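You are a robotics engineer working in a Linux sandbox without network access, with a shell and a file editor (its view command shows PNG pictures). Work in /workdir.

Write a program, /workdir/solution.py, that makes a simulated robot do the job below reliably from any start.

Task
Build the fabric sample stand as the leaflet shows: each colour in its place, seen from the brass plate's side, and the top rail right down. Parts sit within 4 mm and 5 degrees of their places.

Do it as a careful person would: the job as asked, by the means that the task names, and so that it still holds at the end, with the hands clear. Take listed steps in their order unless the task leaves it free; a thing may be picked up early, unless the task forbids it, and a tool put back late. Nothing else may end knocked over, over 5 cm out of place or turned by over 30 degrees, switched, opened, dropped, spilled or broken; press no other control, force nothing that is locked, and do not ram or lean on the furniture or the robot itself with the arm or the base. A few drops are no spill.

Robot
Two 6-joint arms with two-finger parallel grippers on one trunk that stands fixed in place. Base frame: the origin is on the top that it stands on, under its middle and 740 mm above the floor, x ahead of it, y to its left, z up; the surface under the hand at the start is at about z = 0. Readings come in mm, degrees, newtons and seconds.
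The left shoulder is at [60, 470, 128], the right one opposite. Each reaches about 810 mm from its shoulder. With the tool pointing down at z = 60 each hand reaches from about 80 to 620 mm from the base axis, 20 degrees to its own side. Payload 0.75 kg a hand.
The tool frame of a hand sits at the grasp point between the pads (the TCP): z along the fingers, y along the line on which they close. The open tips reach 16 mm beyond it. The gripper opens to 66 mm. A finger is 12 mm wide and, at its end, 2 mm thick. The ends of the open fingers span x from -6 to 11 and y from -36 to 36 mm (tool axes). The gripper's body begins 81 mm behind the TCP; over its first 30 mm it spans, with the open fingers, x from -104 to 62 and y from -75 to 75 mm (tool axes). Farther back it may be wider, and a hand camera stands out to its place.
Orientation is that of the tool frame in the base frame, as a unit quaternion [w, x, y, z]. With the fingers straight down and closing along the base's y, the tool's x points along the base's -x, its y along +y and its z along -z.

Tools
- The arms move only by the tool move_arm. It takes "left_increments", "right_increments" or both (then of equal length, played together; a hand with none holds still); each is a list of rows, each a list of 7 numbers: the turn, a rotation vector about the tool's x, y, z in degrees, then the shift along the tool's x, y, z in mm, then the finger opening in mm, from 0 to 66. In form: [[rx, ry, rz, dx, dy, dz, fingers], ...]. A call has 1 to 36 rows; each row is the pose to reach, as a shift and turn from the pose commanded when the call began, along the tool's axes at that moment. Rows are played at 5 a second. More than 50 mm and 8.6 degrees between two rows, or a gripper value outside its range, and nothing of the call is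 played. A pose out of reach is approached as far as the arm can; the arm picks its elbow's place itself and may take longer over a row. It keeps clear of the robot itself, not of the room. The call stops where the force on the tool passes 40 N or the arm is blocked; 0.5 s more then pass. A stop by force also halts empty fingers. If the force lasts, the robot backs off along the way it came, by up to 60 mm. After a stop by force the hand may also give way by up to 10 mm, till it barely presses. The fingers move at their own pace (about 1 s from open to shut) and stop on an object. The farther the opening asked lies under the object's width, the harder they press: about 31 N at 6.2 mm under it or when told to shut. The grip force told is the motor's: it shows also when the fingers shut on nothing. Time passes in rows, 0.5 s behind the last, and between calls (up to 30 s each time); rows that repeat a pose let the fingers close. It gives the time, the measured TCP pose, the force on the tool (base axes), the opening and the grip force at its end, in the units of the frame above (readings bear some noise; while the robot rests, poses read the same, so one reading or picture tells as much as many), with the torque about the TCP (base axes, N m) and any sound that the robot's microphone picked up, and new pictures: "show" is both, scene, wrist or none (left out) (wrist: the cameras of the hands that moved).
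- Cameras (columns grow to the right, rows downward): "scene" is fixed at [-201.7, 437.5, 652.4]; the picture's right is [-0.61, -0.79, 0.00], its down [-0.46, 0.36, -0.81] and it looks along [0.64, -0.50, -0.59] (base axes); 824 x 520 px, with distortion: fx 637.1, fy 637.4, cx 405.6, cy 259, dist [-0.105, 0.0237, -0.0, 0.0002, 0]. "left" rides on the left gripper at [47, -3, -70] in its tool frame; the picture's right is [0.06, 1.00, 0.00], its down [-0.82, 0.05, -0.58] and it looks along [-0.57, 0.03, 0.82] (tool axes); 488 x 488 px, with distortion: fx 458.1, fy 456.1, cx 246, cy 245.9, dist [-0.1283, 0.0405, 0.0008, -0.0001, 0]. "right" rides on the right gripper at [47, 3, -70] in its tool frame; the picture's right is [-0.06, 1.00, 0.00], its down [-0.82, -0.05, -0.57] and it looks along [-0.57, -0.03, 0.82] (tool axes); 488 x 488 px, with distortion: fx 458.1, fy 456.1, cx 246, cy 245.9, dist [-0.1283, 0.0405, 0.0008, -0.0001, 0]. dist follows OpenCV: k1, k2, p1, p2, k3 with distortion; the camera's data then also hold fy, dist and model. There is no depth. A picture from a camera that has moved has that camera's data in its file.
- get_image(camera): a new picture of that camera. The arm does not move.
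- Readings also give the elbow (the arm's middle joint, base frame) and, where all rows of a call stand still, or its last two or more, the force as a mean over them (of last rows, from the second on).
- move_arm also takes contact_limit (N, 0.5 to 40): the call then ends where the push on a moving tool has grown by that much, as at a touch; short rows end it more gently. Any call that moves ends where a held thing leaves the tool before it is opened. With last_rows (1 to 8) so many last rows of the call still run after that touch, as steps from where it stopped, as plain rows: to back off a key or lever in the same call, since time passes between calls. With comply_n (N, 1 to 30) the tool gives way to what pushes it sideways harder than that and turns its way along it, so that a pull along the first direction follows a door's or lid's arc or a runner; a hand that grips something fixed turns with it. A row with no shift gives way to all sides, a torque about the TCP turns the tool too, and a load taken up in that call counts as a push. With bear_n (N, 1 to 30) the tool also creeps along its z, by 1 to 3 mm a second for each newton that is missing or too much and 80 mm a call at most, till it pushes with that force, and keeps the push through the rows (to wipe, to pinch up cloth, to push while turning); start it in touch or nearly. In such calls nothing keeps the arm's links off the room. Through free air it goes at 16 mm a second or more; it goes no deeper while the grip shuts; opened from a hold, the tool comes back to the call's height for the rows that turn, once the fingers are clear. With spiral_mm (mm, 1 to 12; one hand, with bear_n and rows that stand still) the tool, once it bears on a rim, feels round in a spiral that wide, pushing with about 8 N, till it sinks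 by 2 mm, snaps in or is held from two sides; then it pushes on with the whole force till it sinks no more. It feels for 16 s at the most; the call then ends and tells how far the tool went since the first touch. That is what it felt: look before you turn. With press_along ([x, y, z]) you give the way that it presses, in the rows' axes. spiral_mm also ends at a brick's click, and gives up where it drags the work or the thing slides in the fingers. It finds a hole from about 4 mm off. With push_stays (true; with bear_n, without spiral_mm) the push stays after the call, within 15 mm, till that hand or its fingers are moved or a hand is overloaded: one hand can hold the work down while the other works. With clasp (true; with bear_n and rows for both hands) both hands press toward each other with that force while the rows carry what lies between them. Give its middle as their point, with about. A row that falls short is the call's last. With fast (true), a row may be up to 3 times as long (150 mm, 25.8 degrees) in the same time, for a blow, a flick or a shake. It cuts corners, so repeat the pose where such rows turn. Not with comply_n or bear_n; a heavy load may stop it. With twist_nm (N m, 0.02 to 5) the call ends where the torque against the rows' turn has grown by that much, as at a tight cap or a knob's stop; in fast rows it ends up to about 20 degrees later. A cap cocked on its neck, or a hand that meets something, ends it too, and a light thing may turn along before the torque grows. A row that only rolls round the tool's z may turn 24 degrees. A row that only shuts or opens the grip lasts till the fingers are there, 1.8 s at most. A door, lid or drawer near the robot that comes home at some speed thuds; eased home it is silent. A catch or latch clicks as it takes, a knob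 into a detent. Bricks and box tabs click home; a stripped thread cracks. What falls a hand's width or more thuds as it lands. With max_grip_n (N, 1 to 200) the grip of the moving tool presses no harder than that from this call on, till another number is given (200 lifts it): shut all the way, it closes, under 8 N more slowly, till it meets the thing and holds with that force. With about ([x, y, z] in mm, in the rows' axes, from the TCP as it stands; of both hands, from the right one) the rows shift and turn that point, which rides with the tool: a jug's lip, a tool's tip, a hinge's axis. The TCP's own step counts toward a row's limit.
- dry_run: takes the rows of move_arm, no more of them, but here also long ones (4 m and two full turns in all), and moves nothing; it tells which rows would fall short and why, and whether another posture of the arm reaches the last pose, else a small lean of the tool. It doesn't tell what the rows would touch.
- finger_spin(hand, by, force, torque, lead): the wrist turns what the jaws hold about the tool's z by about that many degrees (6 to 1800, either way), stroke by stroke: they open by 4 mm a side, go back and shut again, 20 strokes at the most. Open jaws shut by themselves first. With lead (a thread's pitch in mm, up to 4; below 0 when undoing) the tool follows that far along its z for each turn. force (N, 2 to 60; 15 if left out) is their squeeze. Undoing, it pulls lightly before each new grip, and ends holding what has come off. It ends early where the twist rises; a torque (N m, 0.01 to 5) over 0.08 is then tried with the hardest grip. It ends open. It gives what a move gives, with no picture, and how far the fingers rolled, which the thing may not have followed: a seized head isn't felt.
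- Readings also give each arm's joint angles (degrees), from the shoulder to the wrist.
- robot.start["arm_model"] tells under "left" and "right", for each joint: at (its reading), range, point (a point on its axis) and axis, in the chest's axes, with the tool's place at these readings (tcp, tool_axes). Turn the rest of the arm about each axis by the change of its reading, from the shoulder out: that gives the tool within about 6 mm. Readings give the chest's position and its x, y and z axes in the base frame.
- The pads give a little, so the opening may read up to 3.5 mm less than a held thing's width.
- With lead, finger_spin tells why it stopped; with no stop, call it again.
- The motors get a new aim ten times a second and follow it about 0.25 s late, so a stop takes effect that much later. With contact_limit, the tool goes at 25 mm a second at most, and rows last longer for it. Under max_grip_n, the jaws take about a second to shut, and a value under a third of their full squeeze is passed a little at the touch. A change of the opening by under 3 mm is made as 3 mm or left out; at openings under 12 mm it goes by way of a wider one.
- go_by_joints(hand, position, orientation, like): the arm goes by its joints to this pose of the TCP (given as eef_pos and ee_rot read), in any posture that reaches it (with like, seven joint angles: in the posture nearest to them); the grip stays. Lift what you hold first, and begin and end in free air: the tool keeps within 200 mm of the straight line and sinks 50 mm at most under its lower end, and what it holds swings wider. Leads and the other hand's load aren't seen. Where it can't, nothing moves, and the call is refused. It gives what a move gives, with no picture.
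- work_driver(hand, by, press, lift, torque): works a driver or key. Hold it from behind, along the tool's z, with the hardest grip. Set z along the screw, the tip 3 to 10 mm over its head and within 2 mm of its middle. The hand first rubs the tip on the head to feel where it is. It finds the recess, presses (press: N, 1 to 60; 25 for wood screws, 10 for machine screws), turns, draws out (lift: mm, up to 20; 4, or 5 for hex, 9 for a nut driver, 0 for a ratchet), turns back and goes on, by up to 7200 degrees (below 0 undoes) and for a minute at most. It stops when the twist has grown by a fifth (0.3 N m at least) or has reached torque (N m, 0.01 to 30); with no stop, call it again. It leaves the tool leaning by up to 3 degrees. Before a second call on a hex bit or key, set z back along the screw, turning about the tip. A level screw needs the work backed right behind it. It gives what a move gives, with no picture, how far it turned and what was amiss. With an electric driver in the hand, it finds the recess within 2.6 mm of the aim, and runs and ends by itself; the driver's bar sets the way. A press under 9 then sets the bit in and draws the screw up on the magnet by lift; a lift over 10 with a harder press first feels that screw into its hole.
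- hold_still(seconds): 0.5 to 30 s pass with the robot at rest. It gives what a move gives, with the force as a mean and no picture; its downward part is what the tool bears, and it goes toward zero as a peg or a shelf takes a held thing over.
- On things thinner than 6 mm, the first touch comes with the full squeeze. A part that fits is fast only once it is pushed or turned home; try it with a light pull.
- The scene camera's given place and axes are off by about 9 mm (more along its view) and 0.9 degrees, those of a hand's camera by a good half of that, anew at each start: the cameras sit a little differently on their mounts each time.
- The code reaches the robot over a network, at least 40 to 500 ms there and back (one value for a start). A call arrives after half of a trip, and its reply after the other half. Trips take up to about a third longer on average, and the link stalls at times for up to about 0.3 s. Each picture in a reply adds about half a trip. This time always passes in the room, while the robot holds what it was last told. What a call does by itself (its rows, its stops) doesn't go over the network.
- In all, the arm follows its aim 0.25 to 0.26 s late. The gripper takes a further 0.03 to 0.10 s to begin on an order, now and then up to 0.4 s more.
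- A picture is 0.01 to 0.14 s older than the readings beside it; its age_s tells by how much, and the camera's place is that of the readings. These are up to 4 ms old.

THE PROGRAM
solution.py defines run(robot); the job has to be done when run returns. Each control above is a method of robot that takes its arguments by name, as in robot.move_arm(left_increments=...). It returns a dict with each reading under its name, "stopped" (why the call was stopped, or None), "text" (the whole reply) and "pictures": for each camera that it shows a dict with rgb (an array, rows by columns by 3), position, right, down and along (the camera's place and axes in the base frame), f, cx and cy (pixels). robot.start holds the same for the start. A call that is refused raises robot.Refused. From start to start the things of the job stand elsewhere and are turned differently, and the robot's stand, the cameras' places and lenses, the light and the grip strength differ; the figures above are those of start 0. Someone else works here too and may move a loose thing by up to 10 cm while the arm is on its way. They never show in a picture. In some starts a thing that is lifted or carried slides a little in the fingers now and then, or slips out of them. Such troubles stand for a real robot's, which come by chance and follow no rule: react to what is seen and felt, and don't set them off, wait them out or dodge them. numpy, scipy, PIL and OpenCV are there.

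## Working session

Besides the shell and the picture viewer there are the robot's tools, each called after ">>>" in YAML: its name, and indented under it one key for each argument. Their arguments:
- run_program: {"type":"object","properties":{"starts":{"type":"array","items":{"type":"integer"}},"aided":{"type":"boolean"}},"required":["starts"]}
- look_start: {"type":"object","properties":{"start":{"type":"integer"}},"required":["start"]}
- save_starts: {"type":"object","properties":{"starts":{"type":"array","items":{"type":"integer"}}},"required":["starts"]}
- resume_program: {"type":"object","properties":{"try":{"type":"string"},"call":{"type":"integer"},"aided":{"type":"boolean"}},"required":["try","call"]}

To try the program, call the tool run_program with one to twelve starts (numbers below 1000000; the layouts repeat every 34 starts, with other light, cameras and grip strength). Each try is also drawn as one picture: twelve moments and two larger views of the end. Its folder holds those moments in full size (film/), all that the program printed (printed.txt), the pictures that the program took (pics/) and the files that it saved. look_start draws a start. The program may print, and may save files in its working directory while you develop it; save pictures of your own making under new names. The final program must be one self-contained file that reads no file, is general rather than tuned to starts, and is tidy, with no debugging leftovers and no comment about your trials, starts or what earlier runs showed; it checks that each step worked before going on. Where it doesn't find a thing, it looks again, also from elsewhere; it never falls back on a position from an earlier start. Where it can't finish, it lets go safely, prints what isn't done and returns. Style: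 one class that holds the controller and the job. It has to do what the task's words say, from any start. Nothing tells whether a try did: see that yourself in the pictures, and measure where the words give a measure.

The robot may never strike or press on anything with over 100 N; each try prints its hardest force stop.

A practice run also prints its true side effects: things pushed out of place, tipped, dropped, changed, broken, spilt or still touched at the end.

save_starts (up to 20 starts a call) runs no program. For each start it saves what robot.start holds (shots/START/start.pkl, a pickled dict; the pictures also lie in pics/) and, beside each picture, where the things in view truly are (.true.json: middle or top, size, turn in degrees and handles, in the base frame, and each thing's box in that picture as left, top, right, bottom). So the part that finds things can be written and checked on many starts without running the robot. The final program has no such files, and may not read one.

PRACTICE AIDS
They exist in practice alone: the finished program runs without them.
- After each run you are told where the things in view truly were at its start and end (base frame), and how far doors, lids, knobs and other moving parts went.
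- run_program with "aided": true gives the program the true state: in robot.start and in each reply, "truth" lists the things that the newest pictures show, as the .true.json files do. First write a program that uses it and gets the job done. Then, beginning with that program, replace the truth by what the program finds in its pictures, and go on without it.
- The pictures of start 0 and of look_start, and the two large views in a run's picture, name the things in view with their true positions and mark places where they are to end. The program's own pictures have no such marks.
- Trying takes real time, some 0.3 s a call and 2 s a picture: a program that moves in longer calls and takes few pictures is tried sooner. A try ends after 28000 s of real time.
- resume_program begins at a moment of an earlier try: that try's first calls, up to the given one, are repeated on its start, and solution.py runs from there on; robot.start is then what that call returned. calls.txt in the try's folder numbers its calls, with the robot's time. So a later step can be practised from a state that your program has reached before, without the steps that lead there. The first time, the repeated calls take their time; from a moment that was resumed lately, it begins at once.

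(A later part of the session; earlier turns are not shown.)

```bash
cd /workdir && sed -n 700,1050p solution.py
```

```text
        """The shapes of all that stands on the table, but for one part."""
        return self.kit(skip) + [(self.shapes["robot"], np.eye(4)), (self.shapes["backdrop"], self.pose("base"))]

    def scenery(self, skip):
        return self.things(skip) + [(self.shapes["table"], np.eye(4))]

    def arm_bodies(self, hand):
        forearm = self.shapes["link"], links(hand, self.joints(hand))[2]
        return [forearm, *self.hand_bodies(self.pose(hand), self.arms[hand].opening)]

    def obstacles(self, hand):
        return self.scenery(self.load(hand)) + self.arm_bodies(OTHER[hand])

    def room(self, hand, path, fixed):
        """The free space around the hand, its load and its forearm along a path of joint angles."""
        movers = self.hand_bodies(np.eye(4), max(self.arms[hand].gap, self.arms[hand].opening))
        load = self.load(hand)
        if load:
            movers.append((self.shape(load), inv(self.pose(hand)) @ self.pose(load)))
        frames = np.array([links(hand, q) for q in path])
        return np.minimum(separation(movers, frames[:, 5], fixed),
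                          separation([(self.shapes["link"], np.eye(4))], frames[:, 2], fixed))

    def leads(self, hand, q, resting=False):
        """How far the command must lie from these joint angles, for the ways that the joints now turn."""
        arm = self.arms[hand]
        lever = math.sin(math.radians(q[1] + 11)) + 0.6 * math.sin(math.radians(q[1] + q[2]))
        leads = arm.leads + lever * LEVER_LEADS
        return np.where(resting, leads.mean(0), leads[arm.way, np.arange(6)])

    def allowed(self, hand, tool):
        """Whether the robot's own guard lets the hand take this pose, and go a little nearer to the arm's foot."""
        arm, inward = self.arms[hand], np.multiply(SHOULDER, (1, SIDE[hand], 0)) - tool[:3, 3]
        q = inverse(hand, shift(*4 * unit(inward)) @ tool)
        if q is None:
            return False
        q -= self.joints(hand) - arm.q
        row = [*np.roll(coords(inv(arm.aim) @ forward(hand, q + self.leads(hand, q, True))), 3).tolist(), 26]
        return "no clear posture" not in self.robot.dry_run(**{hand + "_increments": [row]})["text"]

    def sync(self, hand):
        """Ties the command to a known pose; rows are only ever relative to the last command."""
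        arm = self.arms[hand]
        aim = forward(hand, arm.q + self.leads(hand, arm.q))
        arm.aim = aim
        with contextlib.suppress(self.robot.Refused):
            self.read(self.robot.go_by_joints(
                hand=hand, position=aim[:3, 3].tolist(), like=np.insert(arm.q, 2, 0).tolist(),
                orientation=np.roll(Rotation.from_matrix(aim[:3, :3]).as_quat(), 1).tolist()))
            arm.synced = True

    def follow(self, hand, path, learn=True, **options):
        """Runs through these true joint angles, leading each joint by its friction.

        False if the arm was stopped, or if a move through free air, from which the leads are learnt, went astray.
        """
        arm, each = self.arms[hand], np.arange(6)
        if not arm.synced:
            self.sync(hand)
        before = arm.q
        path = np.array([*path, path[-1]]) - (self.joints(hand) - before)
        moved = np.abs(path - before) > 0.04
        resting = ~moved.any(0)
        arm.way = np.where(resting, arm.way, path[moved.argmax(0), each] > before)
        turned, aims, longest = before.copy(), [arm.aim], 8
        for q in [before, *path]:
            moved = np.abs(q - turned) > 0.04
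            arm.way[moved], turned[moved] = (q > turned)[moved], q[moved]
            start, step = aims[-1], coords(inv(aims[-1]) @ forward(hand, q + self.leads(hand, q, resting)))
            count, longest = int(max(norm(step[:3]) / longest, norm(step[3:]) / 8.3)) + 1, 48
            aims += [start @ frame(step * (k + 1) / count) for k in range(count)]
        for first in range(1, len(aims), 36):
            batch = aims[first:first + 36]
            rows = [[*np.roll(coords(inv(arm.aim) @ aim), 3).tolist(), arm.gap] for aim in batch]
            reply = self.read(self.robot.move_arm(**{hand + "_increments": rows}, **options))
            arm.aim = batch[-1]
            if reply["stopped"] or "reach" in reply["text"]:
                arm.synced = False
                return False
        astray = coords(inv(forward(hand, q)) @ forward(hand, arm.q))
        if learn and (norm(astray[:3]) > 15 or norm(astray[3:]) > 2):
            arm.synced = False
            return False
        if learn and arm.synced:
            miss = (q - arm.q).clip(-0.8, 0.8) * ~resting
            miss *= (np.abs(arm.q - before) > 0.1) | (miss * (2 * arm.way - 1) > 0)
            arm.leads[arm.way, each] += miss * (0.4, 0.5, 0.4, 0.4, 0.4, 0.4)
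            arm.leads[1 - arm.way, each] += miss * (0.3, 0.0, 0.1, 0.35, 0.3, 0.3)
            arm.leads = LEADS + (arm.leads - LEADS).clip(-1, 1)
        return True

    def straight(self, hand, start, goal, step=8.0):
        """The joint angles along a straight line that slows toward its end, or None if out of range."""
        move = coords(inv(start) @ goal)
        count = int(max(norm(move[:3]) / step, norm(move[3:]) / 4)) + 1
        shares = 1 - np.linspace(1, 0, count + 1)[1:] ** 1.4
        path = [inverse(hand, start @ frame(move * share), REACH + 8) for share in shares]
        return None if any(q is None for q in path) else path

    def slide(self, hand, goal, step=8.0, **options):
        start = self.pose(hand + " arm")
        path = self.straight(hand, start, goal @ inv(self.pose(hand)) @ start, step)
        return path is not None and self.follow(hand, path, **options)

    def arc(self, hand, points):
        """How far these points move for each degree by which the shoulder alone lowers the arm."""
        shoulder = links(hand, self.joints(hand))[1]
        return np.cross(np.radians(shoulder[:3, 1]), points - shoulder[:3, 3])

    def dip(self, hand, point, drop):
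        """Lowers a point that the hand carries by the shoulder alone, so that no lag can lead it astray."""
        change = np.eye(6)[1] * drop / -self.arc(hand, point)[2]
        shares = np.linspace(0, 1, int(abs(drop) / 2) + 2)[1:]
        return self.follow(hand, self.joints(hand) + np.outer(shares, change), learn=False)

    def trim(self, hand, goal, tips, within, above=0.0, tries=6):
        """Corrects the pose till a dip from this far above would bring these points of the tool to their goals.

        Tells whether it was right already.
        """
        def misfit(q):
            pose = forward(hand, q + np.eye(6)[1] * above / -arcs[:, 2].mean()) @ settled
            misses = put(pose, tips) - put(goal, tips)
            misses[:, :2] -= misses[:, 2:] * arcs[:, :2] / arcs[:, 2:]
            return np.r_[(misses / (within, within, 2.5)).ravel(), coords(pose @ inv(goal))[3:]]

        settled, arcs = inv(self.pose(hand + " arm")) @ self.pose(hand), self.arc(hand, put(goal, tips))
        for attempt in range(tries):
            q = self.joints(hand)
            if np.abs(misfit(q)).max() < 1:
                return attempt == 0
            rates = slope(misfit, q)
            costs = np.diag(1 / np.square([1, 0.4, 0.3, 1, 1, 1]))
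            if not self.follow(hand, [q - np.linalg.solve(rates.T @ rates + costs, rates.T @ misfit(q))]):
                break
        return False

    def route(self, hand, goal):
        """A free path of joint angles to the goal, if need be by way of raised postures, or None."""
        start, fixed = self.joints(hand), self.obstacles(hand)
        ends = self.room(hand, [start, goal], fixed)
        for attempt in range(120):
            vias = []
            if attempt:
                lift = np.array([0, -1, -0.3, 0, 0.6, 0]) * self.random.uniform(4, 12 + attempt / 2, (2, 1))
                shares = np.sort(self.random.uniform(-0.3, 1.3, (2, 1)).clip(0, 1), 0)
                vias = start + (goal - start) * shares + lift + self.random.normal(0, attempt / 8, (2, 6))
                vias = vias.clip(LOWEST + 2, HIGHEST - 2)
            path = [start]
            for a, b in itertools.pairwise([start, *vias, goal]):
                count = int(norm((b - a) * (2, 2, 1.5, 1, 1, 1)) / 6) + 1
                path += list(np.linspace(a, b, count + 1)[1:])
            path = np.array(path)
            run = np.r_[0, np.cumsum(norm(np.diff(path, axis=0) * (2, 2, 1.5, 1, 1, 1), axis=1))]
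            needed = np.minimum(ends[0] - 2 + 0.5 * run, ends[1] - 2 + 0.5 * (run[-1] - run)).clip(None, 25)
            if (self.room(hand, path, fixed) >= needed).all():
                shares = np.linspace(0, 1, int(run[-1] / 6) + 3)[1:]
                eased = run[-1] * (0.3 * shares + 0.7 * shares ** 2 * (3 - 2 * shares))
                return np.stack([np.interp(eased, run, column) for column in path.T], 1)
        return None

    def travel(self, hand, goal):
        """Goes to these joint angles through free air."""
        path = self.route(hand, goal)
        self.attach(hand + " posture", hand + " arm", np.eye(4), (0.4, 0.4, 0.4, 0.1, 0.1, 0.1))
        return path is not None and self.follow(hand, path)

    def fingers(self, hand, gap):
        self.arms[hand].gap = float(min(gap, OPEN))
        self.read(self.robot.move_arm(**{hand + "_increments": [[0, 0, 0, 0, 0, 0, self.arms[hand].gap]] * 2}))

    def vantage(self, hand, points, distance, heading, dip, roll=0.0, floor=0.0):
        """Joint angles from which the hand's camera sees these points, about this far and this way."""
        arm, fixed = self.arms[hand], self.obstacles(hand)
        mount = inv(self.pose(hand)) @ self.pose(hand + " eye")
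        now, offsets = arm.q, self.joints(hand) - arm.q
        changes = self.random.normal(0, 1, (400, 6)) * np.linspace(0, 2.5, 400)[:, None]
        best, least, judged = None, np.inf, 0
        for change in changes[np.argsort(norm(changes, axis=1))]:
            far, yaw, pitch, spin, *aside = (distance, heading, dip, roll, 0, 8) + change * (30, 15, 7, 25, 4, 4)
            eye = (shift(*np.mean(points, 0)) @ turn(2, yaw) @ turn(1, 90 + pitch) @ shift(z=-far)
                   @ turn(2, 90 + spin) @ turn(1, aside[0]) @ turn(0, -aside[1]))
            tool = eye @ inv(mount)
            q = inverse(hand, tool, REACH - 10)
            if q is None or not -70 < q[0] < 130 or tool[2, 3] < floor or self.room(hand, [q], fixed)[0] < 30:
                continue
            arm.q = q - offsets
            cost = 1 - self.visible(arm.lens, points, 15).mean() + 0.03 * norm(change) + 0.04 * (abs(q[3]) > 100)
            arm.q, judged = now, judged + 1
            if cost < least:
                best, least = q, cost
            if least <= 0.03 * norm(change) + 1e-6 or judged > 40:
                break
        return best

    def look(self, hand, points, distance, heading, dip, roll=0.0, floor=0.0):
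        """Takes the hand to a vantage on these points and returns its view, or None."""
        q = self.vantage(hand, points, distance, heading, dip, roll, floor)
        return self.view(hand) if q is not None and self.travel(hand, q) else None

    # ------------------------------------------------------------------ finding things

    def heading(self, hand, point):
        """The direction from the hand's shoulder to a point."""
        return math.degrees(math.atan2(point[1] - SIDE[hand] * SHOULDER[1], point[0] - SHOULDER[0]))

    def hands_near(self, point):
        return sorted(SIDE, key=lambda hand: -SIDE[hand] * point[1])

    def family(self, name):
        """A thing and the parts that stand in it."""
        return [name] + [part for part in self.parts() if self.nodes[part].parent == name]

    def park(self, hand):
        return self.travel(hand, inverse(hand, shift(250, 380 * SIDE[hand], 290) @ down(-20 * SIDE[hand], 10)))

    def lay(self, name, pose, doubt):
        """Puts a thing on the model's table, this uncertain along it."""
        upright = np.abs(pose[2, :3]) > 0.7
        self.attach(name, None, pose, np.r_[np.where(upright, 0.4, doubt), np.where(upright, min(doubt, 4), 0.08)])

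    def spot(self, view, name, around, yaws, doubt):
        """Seeks a thing on the table in one picture and moves it to its best match; tells how good that is."""
        node = self.nodes[name]
        best, outcome = 0.0, (node.parent, node.local, self.state.copy(), self.spread.copy())
        prior = outcome[2:]
        self.forget(name)
        fixed = self.kit(name)
        found = [entry for rest in make_rests(node.kind) for entry in self.sweep(view, name, rest, around, yaws)]
        for score, pose in found:
            self.state, self.spread = map(np.copy, prior)
            self.lay(name, pose, doubt)
            shares = self.fit(view, self.family(name))
            merit = math.sqrt(score) * shares[name] ** (4 if len(shares) == 1 else 2)
            if merit > best and separation([(self.shape(name), np.eye(4))], self.pose(name)[None], fixed)[0] > -8:
                best, outcome = merit, (None, pose, self.state, self.spread)
        node.parent, node.local, self.state, self.spread = outcome
        return best

    def find(self, hand, name, spots, yaws, doubt=5.0):
        """Looks over these spots in turn till the thing is seen well. Returns that view, or None."""
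        for place in spots:
            points = np.array([[*place, 0.0]])
            for centred in (False, True, True):
                view = self.look(hand, points, 430, self.heading(hand, points.mean(0)), 62, floor=215)
                merit = self.spot(view, name, points.mean(0), yaws, doubt) if view else 0
                if merit < 0.12:
                    break
                points = put(self.pose(name), self.shape(name).box)
                points = points[points[:, 2] > points[:, 2].mean()] + (0, 0, 1)
                points += 10 * unit(points - points.mean(0))
                if merit > 0.3 and (centred or self.visible(view, points).all()):
                    return view
        return None

    def search(self, name, last):
        """Seeks a thing on the table around the pose where it last was. Returns the hand that saw it, or None."""
        spots = last[:2, 3] + np.array([(0, 0), (0, 150), (0, -150), (-130, 0), (130, 0)])
        for hand in self.hands_near(last[:3, 3]):
            self.park(OTHER[hand])
            if self.find(hand, name, spots, coords(last)[5] + np.arange(-90, 90, 4)):
                return hand
        return None

    def sighted(self, view, name, least):
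        """Whether a picture shows this share of a part's outline. In a rack's wide slot the part may lean."""
        holder = self.nodes[name].parent
        shares = self.fit(view, self.family(holder or name))
        if shares[name] > least or holder in (None, "base") or shares[holder] < 0.75:
            return shares[name] > least
        self.loosen(name, (1, 0, 2, 0, 5, 0))
        return self.fit(view, [name], 0.85)[name] > 0.85

    def confirm(self, name, hand, times):
        """Whether a part is seen where the model has it, from so many of three vantages."""
        node, shape = self.nodes[name], self.shape(name)
        for left, swing, dip in ((3, 0, 35), (2, 25, 50), (1, -15, 22)):
            if not 0 < times <= left:
                break
            points = put(self.pose(name), slab(0, 0.6 * shape.high[1], np.multiply((0.4, 1), shape.high[2])))
            heading = -20 * SIDE[hand] if node.parent == "base" else self.heading(hand, points[0])
            points -= (shape.high[0] + 2) * turn(2, 0 if node.parent == "base" else heading)[:3, 0]
            view = self.look(hand, points, 260 + shape.high.max() / 1.2, heading - SIDE[hand] * swing, dip)
            self.loosen(hand + " posture", (1, 1, 1, 0.15, 0.15, 0.15))
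            if view and self.sighted(view, name, 0.65):
                off = norm((self.tint(view, name) - node.tint) * (0.3, 1, 1)) if node.kind == "tile" else 0
                times -= off < 0.25 + 0.3 * norm(node.tint[1:])
        return times == 0

    def calibrate(self, hand):
        """Views the base with the wrist in very different postures, which shows the joints' offsets."""
        side = SIDE[hand]
        for along, distance, swing, dip, roll in ((0, 400, 0, 58, 0), (30, 300, 40, 50, 45), (60, 290, -35, 68, -55),
                                                  (0, 300, 0, 32, 0), (40, 280, 45, 60, -60), (40, 330, 0, 75, 120)):
            points = put(self.pose("base"), np.array([[0, side * along + y, BASE_TOP + 1] for y in (-60, 0, 60)]))
            heading = self.heading(hand, points[1]) + side * swing
            view = self.look(hand, points, distance, heading, dip, side * roll, 190)
            if view:
                self.fit(view, ["base"], 0.6)

    def find_tiles(self, hand):
        """Finds the rack of tiles on this hand's side, and reads their colours."""
        rack = hand + " rack"
        self.forget(rack, "tile rack")
        for k in range(4):
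            slot = shift(RACK_PITCH * (k - 1.5), 0, 6)
            self.attach(f"{hand} tile {k}", rack, slot, (0.7, 1, 0.3, 0.3, 1, 1.5), "tile")
        spots = [(x, y * SIDE[hand]) for x, y in ((270, 270), (160, 270), (360, 320), (270, 150))]
        view = self.find(hand, rack, spots, range(-54, 55, 3))
        for name in self.family(rack)[1:] if view else ():
            self.nodes[name].tint = self.tint(view, name)
        return view

    def find_posts(self):
        self.forget("post rack", "post rack")
        for k in range(5):
            slot = shift(0, RACK_PITCH * (k - 2), 8)
            self.attach(f"post {k}", "post rack", slot, (0.6, 0.6, 0.3, 0.4, 0.4, 1.5), "post")
        return self.find("left", "post rack", [(490, 240), (480, 350), (480, 130)], range(-54, 55, 3))

    def find_rail(self):
        self.forget("rail", "rail")
        return self.find("right", "rail", [(440, -200), (440, -350), (420, -50)], range(-45, 46, 3))

    def survey(self):
        """Finds the base, calibrates both arms on it, and finds the racks and the rail."""
        self.forget("base", "base")
        for hand in sorted(SIDE, key=lambda hand: SIDE[hand] * self.pose(hand)[1, 3]):
            self.park(hand)
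        if not self.find("right", "base", [(320, -50), (300, -200), (300, 50)], range(-30, 31, 3), 25):
            return False
        for hand, find_rest in (("right", self.find_rail), ("left", self.find_posts)):
            self.calibrate(hand)
            if not (self.find_tiles(hand) and find_rest()):
                return False
            self.park(hand)
        return True

    # ------------------------------------------------------------------ handling parts

    def leeway(self, tool, grip, fixed):
        """The free space around the hand on its slanted way between a grip and the pose backed off from it."""
        slant = np.array([tool @ shift(z=-back) for back in (18, 34)])
        return min(separation(self.hand_bodies(np.eye(4), grip.width + 14), slant, fixed, 8).min(),
                   separation(self.hand_bodies(np.eye(4), OPEN), backed_off(tool)[None], fixed, 12)[0] - 4)

    def ways(self, name, seat):
        """For each hand and grip that can serve a seat: the cost, and how low the hand can bring the part."""
        pose, fixed, found = self.pose(seat.parent) @ seat.local, self.scenery(name), {}
        heights = np.r_[np.arange(seat.rim + 20, 0, -4), 0]
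        for index, grip in enumerate(self.grips[self.nodes[name].kind]):
```

```bash
cd /workdir && sed -n 1050,1393p solution.py
```

```text
        for index, grip in enumerate(self.grips[self.nodes[name].kind]):
            tools = np.array([shift(z=height) @ pose @ grip.tool for height in heights])
            hands = [hand for hand in SIDE if inverse(hand, tools[0]) is not None]
            if not hands:
                continue
            bodies = self.hand_bodies(np.eye(4), grip.width) + self.hand_bodies(np.eye(4), grip.width + 12)[1:]
            free = np.cumprod(separation(bodies, tools, fixed, 10) > 2.5).sum()
            if not free or heights[free - 1] > seat.fall or (leeway := self.leeway(tools[free - 1], grip, fixed)) < 2.5:
                continue
            tools = np.array([tools[0], tools[free - 1], backed_off(tools[free - 1])])
            cramped = 30 - separation(bodies, tools, [(self.shapes["robot"], np.eye(4))], 30)
            price = grip.cost / 2 + heights[free - 1] / 150 + cramped.max() / 60 + (8 - leeway) / 10
            for hand in hands:
                postures = [inverse(hand, tool) for tool in tools]
                if any(q is None for q in postures):
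                    continue
                if cramped.any() and not self.allowed(hand, tools[cramped.argmax()]):
                    continue
                q = np.array(postures)
                strain = np.r_[(65 - q[:, 2].min()) / 60, (q[:, 2].max() - 155) / 15, (30 - q[:, 4].min()) / 30].clip(0)
                found[hand, index] = price + strain.sum() + np.abs(q[:, (3, 5)]).sum(1).max() / 600, heights[free - 1]
        return found

    def plan(self, name, seat, stops):
        """The next move of a part toward its seat: hand, grip, seat and the height of letting go, or None.

        Where no hand can do it well in one move, the part goes by way of the stops.
        """
        def cheapest(start):
            moves = [(toll + weight * (start[way][0] + end[way][0] + target.cost), way, target, end[way][1])
                     for target, end, weight, toll in ends for way in start.keys() & end.keys()]
            return min(moves, key=lambda move: move[0], default=(np.inf, None))

        source = self.ways(name, make_seat(None, self.pose(name), rim=16))
        ends = [(turned, self.ways(name, turned), 1, 0) for turned in both_ways(seat)]
        for count, stop in enumerate(stops if source else ()):
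            if cheapest(source)[0] < 2.2 + count / 8:
                break
            ways = self.ways(name, stop)
            onward = cheapest(ways)[0]
            if onward < np.inf:
                turned, toll = both_ways(stop)[1], 1 + onward / 2 if onward < 2 else onward
                ends += [(stop, ways, 0.5, toll), (turned, self.ways(name, turned), 0.5, toll)]
        _, way, *place = cheapest(source)
        return way and (way[0], self.grips[self.nodes[name].kind][way[1]], *place)

    def approach(self, hand, hover, goal):
        """Goes to a pose from which the hand is to work toward the goal; the other arm makes room."""
        path = [inverse(hand, pose, REACH + 8) for pose in (hover, goal)]
        if any(q is None for q in path):
            return False
        bodies = self.arm_bodies(OTHER[hand])
        frames = np.array([links(hand, q) for q in path])
        gaps = separation(self.hand_bodies(np.eye(4), OPEN), frames[:, 5], bodies), self.room(hand, path[:1], bodies)
        if np.concatenate(gaps).min() > 35 and self.travel(hand, path[0]):
            return True
        self.park(OTHER[hand])
        return self.travel(hand, path[0])

    def take(self, hand, name, grip):
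        """Picks a part up. False if it is not where it was last seen, or if the fingers miss it."""
        goal = self.pose(name) @ grip.tool
        self.arms[hand].gap = OPEN
        if not self.approach(hand, backed_off(goal), goal):
            return False
        holder = self.nodes[name].parent or name
        self.loosen(holder, np.multiply((1, 1, 0, 0, 0, 0.3), 0.1 if holder == "base" else 2), shift(*goal[:3, 3]))
        self.loosen(name, (0.7, 0.7, 0.2, 0.5, 0.5, 1))
        if not self.sighted(self.view(hand), name, 0.55):
            return False
        goal = self.pose(name) @ grip.tool
        self.fingers(hand, grip.width + 14)
        for stage, within, tries in ((goal @ shift(z=-34), 1.5, 6), (goal, 1.0, 3)):
            self.slide(hand, stage)
            if norm(self.pose(hand)[:3, 3] - stage[:3, 3]) > 12:
                break
            self.trim(hand, stage, np.zeros((1, 3)), within, tries=tries)
        if norm(self.pose(hand)[:3, 3] - goal[:3, 3]) < 5:
            self.fingers(hand, 0)
        if not -5 < self.arms[hand].opening - grip.width < 3:
            self.let_go(hand, grip)
            return False
        lifts = np.array([shift(z=height) for height in range(42, 170, 8)])
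        clear = separation([(self.shape(name), self.pose(name))], lifts, self.things(name)) > 6
        self.arms[hand].grip = grip
        slip = coords(inv(self.pose(hand)) @ goal) * (1, 0, 1, 0, 1, 0)
        self.attach(name, hand, frame(slip) @ inv(grip.tool), np.zeros(6))
        self.loosen(name, (1, 0.3, 1, 0.3, 1.5, 0.3), self.pose(hand))
        self.slide(hand, lifts[clear.argmax()] @ self.pose(hand), 4)
        return True

    def let_go(self, hand, grip):
        self.arms[hand].grip = None
        self.fingers(hand, grip.width + 12)
        self.slide(hand, backed_off(self.pose(hand)))
        self.arms[hand].gap = OPEN

    def watch(self, hand, name, seat, view, slack):
        """Measures where a held part is against its seat, allowing that it has slid by the slack."""
        if view is None:
            return False
        self.loosen(OTHER[hand] + " posture", (1, 1, 1, 0.15, 0.15, 0.15))
        if not any(self.fit(view, self.family("base")).values()) and seat.parent == "base":
            return False
        if self.nodes[name].kind == "rail" and slack > 1:
            self.centre(view, name)
        for give in sorted({slack, 6}):
            self.loosen(name, np.multiply((0.5, 0.05, 0.5, 0.1, 1, 0.1), give), self.pose(hand))
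            self.loosen(name, (0, 0, give, 0, 0, 0))
            if self.fit(view, [name], 0.6)[name] > 0.5:
                return True
        return False

    def carrying(self, hand, name, seat, height):
        """The pose of the tool that holds its part this high over a seat."""
        return shift(z=height) @ self.pose(seat.parent) @ seat.local @ inv(self.pose(name)) @ self.pose(hand)

    def observe(self, hand, name, seat, swing):
        """A view of a held part and the seat's rim by the other hand's camera, from this far aside.

        From the front, where the trunk leaves little room, it covers only the near end of a long part.
        """
        high = self.shape(name).high
        half = min(high[1], 40 + 2 * swing)
        front = slab(0, half + 4, (seat.rim + 3, seat.rim + 30, seat.rim + 20 + high[2] / 2))
        front += (self.pose(seat.parent) @ seat.local)[:3, 3] - (high[0] + 4, SIDE[hand] * (high[1] - half), 0)
        return self.look(OTHER[hand], front, 250 + 0.8 * half, SIDE[hand] * swing, 24)

    def splay(self, hand, name, seat):
        """How far a held tile forces the tops of two posts apart, as it does when it runs beside a groove."""
        view, kept = self.observe(hand, name, seat, 10), (self.state.copy(), self.spread.copy())
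        if view is None:
            return 0.0
        posts = [part for part in self.family("base") if self.nodes[part].kind == "post"]
        self.loosen(OTHER[hand] + " posture", (1, 1, 1, 0.15, 0.15, 0.15))
        self.fit(view, ["base"])
        for post in posts:
            self.loosen(post, (0, 0, 0, 1.5, 0.5, 0))
            self.fit(view, [post])
        tops = [put(inv(self.pose("base")) @ self.pose(post), np.array([0, 0, POST_HEIGHT])) for post in posts]
        self.state, self.spread = kept
        return np.diff(np.sort(tops, 0)[:, 1]).max() - PITCH

    def thread(self, hand, name, seat, lowest):
        """Brings a held part down into its seat, once the other hand has seen it lined up from two sides."""
        def tool(height):
            return self.carrying(hand, name, seat, height)

        def over_rim():
            return self.pose(hand)[2, 3] - tool(seat.rim)[2, 3]

        def lined_up():
            ends = np.outer((-0.9, 0.9), (0, self.shape(name).high[1], 0))
            tips = put(inv(self.pose(hand)) @ self.pose(name), ends)
            return self.trim(hand, shift(*aside) @ tool(seat.rim - 1), tips, 0.6, above=6)

        def enters(depth, least):
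            return self.dip(hand, self.pose(name)[:3, 3], over_rim() + depth) and over_rim() < -least

        for first, second, *aside in ATTEMPTS:
            self.loosen(hand + " posture", (1.5, 1.5, 1.5, 0.3, 0.3, 0.3))
            if not self.watch(hand, name, seat, self.observe(hand, name, seat, first), 6):
                continue
            self.fit(self.view(hand), [name], 0.6)
            if self.slide(hand, tool(seat.rim + 6), 5) and over_rim() < 14:
                lined_up()
                if self.watch(hand, name, seat, self.view(OTHER[hand]), 0.5) and over_rim() < 12:
                    self.loosen(hand + " posture", (0, 0, 3, 0, 0, 0), self.pose(OTHER[hand] + " eye"))
                    self.watch(hand, name, seat, self.observe(hand, name, seat, second), 0)
                    if not lined_up() and self.watch(hand, name, seat, self.view(OTHER[hand]), 0.2):
                        lined_up()
                    if (enters(7, 1) or enters(11, 2)) and enters(14, 6):
                        self.slide(hand, tool(lowest or -3), 3, learn=False)
                        if not seat.fall or self.splay(hand, name, seat) < 4.5:
                            return True
            self.slide(hand, tool(seat.rim + 20), 4, learn=False)
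            self.loosen(name, (0, 0.5, 0, 1.5, 0, 1.5), self.pose(hand))
        return False

    def leave(self, hand, name, seat, lowest):
        """Puts a held part into a seat, letting go at the lowest height. False if it is not seen there then."""
        if not self.approach(hand, *(self.carrying(hand, name, seat, height) for height in (seat.rim + 25, lowest))):
            return False
        if not seat.parent:
            self.watch(hand, name, seat, self.observe(hand, name, seat, 35), 6)
            self.slide(hand, self.carrying(hand, name, seat, 6), 5)
            self.slide(hand, self.carrying(hand, name, seat, -3), 3, learn=False)
        elif not self.thread(hand, name, seat, lowest):
            return False
        self.assume(name, seat)
        self.let_go(hand, self.arms[hand].grip)
        return self.confirm(name, OTHER[hand], 1)

    def assume(self, name, seat):
        """Puts a part into a seat of the model."""
        if seat.parent:
            self.attach(name, seat.parent, seat.local, (0.6, 0.6, 2, 0.7, 0.7, 1))
        else:
            self.lay(name, seat.local, 3)

    # ------------------------------------------------------------------ mishaps

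    def clearings(self, name, rests, yaws, most):
        """Seats for a part on free places of the table, those in front of the base first."""
        front = (self.pose("base")[0, 3] - 140, 0)
        places = np.array(list(itertools.product(range(150, 560, 40), range(-400, 401, 70))))
        places = np.array([shift(*place) for place in places[np.argsort(norm(places - front, axis=1))]])
        for rest, yaw in itertools.product(rests, yaws):
            poses = places @ turn(2, yaw) @ rest
            free = separation([(self.shape(name), np.eye(4))], poses, self.things(name), 50) > 40
            yield from (make_seat(None, pose) for pose in poses[free][:most])

    def set_down(self, hand):
        """Stands the part that this hand holds on a free place of the table, which it returns."""
        name = self.load(hand)
        way = hand, [grip is self.arms[hand].grip for grip in self.grips[self.nodes[name].kind]].index(True)
        for stop in self.clearings(name, make_rests(self.nodes[name].kind), (0, 90), 8):
            for turned in both_ways(stop):
                if self.load(hand) and way in self.ways(name, turned):
                    self.leave(hand, name, turned, 0)
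                    if not self.load(hand):
                        return [turned]
        return []

    def free_hands(self):
        """Lets go safely and parks both arms. Returns the seats into which parts were put."""
        seats = []
        for hand, arm in self.arms.items():
            with contextlib.suppress(*self.mishaps):
                seats += self.set_down(hand) if self.load(hand) else []
            if arm.gap < OPEN and not self.load(hand):
                with contextlib.suppress(*self.mishaps):
                    self.slide(hand, backed_off(self.pose(hand)))
                    self.fingers(hand, OPEN)
        for hand in [*SIDE, "left"]:
            with contextlib.suppress(*self.mishaps):
                self.park(hand)
        return seats

    def examine(self, name, hand):
        """Measures a fallen part from close by. Tells a post's top from its foot, and picks a tile's handiest edge."""
        kind, half = self.nodes[name].kind, shift(z=self.shape(name).high[2] / 2)
        turns = [half @ turn(0, angle) @ inv(half) for angle in range(0, 360, 90 if kind == "tile" else 180)]
        merits = np.zeros(len(turns))
        self.loosen(name, (3, 3, 3, 3, 3, 3), self.pose(name) @ half)
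        for swing in (0, 55, -55):
            points = put(self.pose(name), self.shape(name).box)
            view = self.look(hand, points, 220, self.heading(hand, points.mean(0)) + swing, 55)
            if view and self.fit(view, [name])[name] and kind == "post":
                merits += [self.agreement(view, name, turned) for turned in turns]
        for k, turned in enumerate(turns if kind == "tile" else ()):
            merits[k] = -min(self.ways(name, make_seat(None, self.pose(name) @ turned, 16)).values(), default=(9,))[0]
        self.attach(name, None, self.pose(name) @ turns[merits.argmax()], np.ones(6))

    def recover(self, name, seats):
        """Finds everything again after a mishap, the part in one of these seats or on the table."""
        seats = self.free_hands() + seats
        if any(map(self.load, SIDE)):
            return False
        last = self.pose(name)
        self.forget(name)
        for thing in self.parts():
            known = self.pose(thing)
            if thing != name and self.nodes[thing].parent is None and not self.search(thing, known):
                self.lay(thing, known, 5)
        for seat in filter(lambda seat: seat.parent, seats):
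            self.assume(name, seat)
            hand = self.hands_near(self.pose(name)[:3, 3])[0]
            self.park(OTHER[hand])
            if self.confirm(name, hand, 2):
                return True
        self.forget(name)
        hand = self.search(name, last)
        if hand and self.pose(name)[2, 2] < 0.5:
            self.examine(name, hand)
        return hand is not None

    # ------------------------------------------------------------------ the job

    def seated(self, name, seat):
        """Whether the model has the part in this seat, with no corner more than about 3 mm out."""
        shape = self.shape(name)
        misses = [put(self.pose(name), shape.box) - put(self.pose(seat.parent) @ way.local, shape.box)
                  for way in both_ways(seat)]
        return self.nodes[name].parent == seat.parent and norm(misses, axis=2).max(1).min() < 3 + shape.high[2] / 100

    def install(self, name, seat, stops):
        """Brings a part into its seat, by way of a stop if need be, and tries again after a mishap."""
        for _ in range(8):
            origin = make_seat(self.nodes[name].parent, self.nodes[name].local)
            upright, *lying = make_rests(self.nodes[name].kind)
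            move = self.plan(name, seat, itertools.chain(stops, self.clearings(name, [upright], (0, 90, 45, -45), 4),
                                                         self.clearings(name, lying, (90, 45, -45, 0), 2)))
            if move is None:
                return False
            hand, grip, target, lowest = move
            taken = False
            try:
                done = (taken := self.take(hand, name, grip)) and self.leave(hand, name, target, lowest)
            except self.mishaps as mishap:
                print(mishap)
                done = False
            if not done:
                grip.cost += 0.2
                if not self.recover(name, [origin] + [target] * taken):
                    return False
            if self.seated(name, seat):
                return True
        return False

    def steps(self):
        """The leaflet's steps: what is to be fitted, the part, its seat, and seats that can serve as stops."""
        sockets = [make_seat("base", shift(0, PITCH * k, SOCKET_FLOOR), BASE_TOP - SOCKET_FLOOR) for k in range(-2, 3)]
        steps = [(f"post {k + 1}", f"post {4 - k}", sockets[k], sockets[k + 1:]) for k in range(5)]
        colours, names = sum(ROWS, ()), [name for name in self.parts() if self.nodes[name].kind == "tile"]
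        misfits = [[norm(self.nodes[name].tint - shades(TINT[colour])) for name in names] for colour in colours]
        top = SOCKET_FLOOR + POST_HEIGHT
        for k, tile in zip(*linear_sum_assignment(misfits)):
            floor = BASE_TOP + TILE_SIDE * (k // 4)
            seat = make_seat("base", shift(0, PITCH * (1.5 - k % 4), floor), top - floor, top - floor - 25)
            steps.append((f"the {colours[k]} tile", names[tile], seat, []))
        return steps + [("the rail", "rail", make_seat("base", shift(z=top - RAIL_POCKET), RAIL_POCKET), [])]

    def build(self):
        """Does the job, ends with the hands empty and clear, and tells what is left undone."""
        undone = ["the posts", "the tiles", "the rail"]
        try:
            if self.survey():
                steps = self.steps()
                undone = [label for label, *_ in steps]
                for label, name, seat, stops in steps:
                    if not self.install(name, seat, stops):
                        break
                    undone.remove(label)
            else:
                print("A part of the kit was not found.")
        except self.mishaps as mishap:
            print(mishap)
        self.free_hands()
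        print("Not fitted: " + ", ".join(undone) if undone else "The stand is built.")


def run(robot):
    StandBuilder(robot).build()
```

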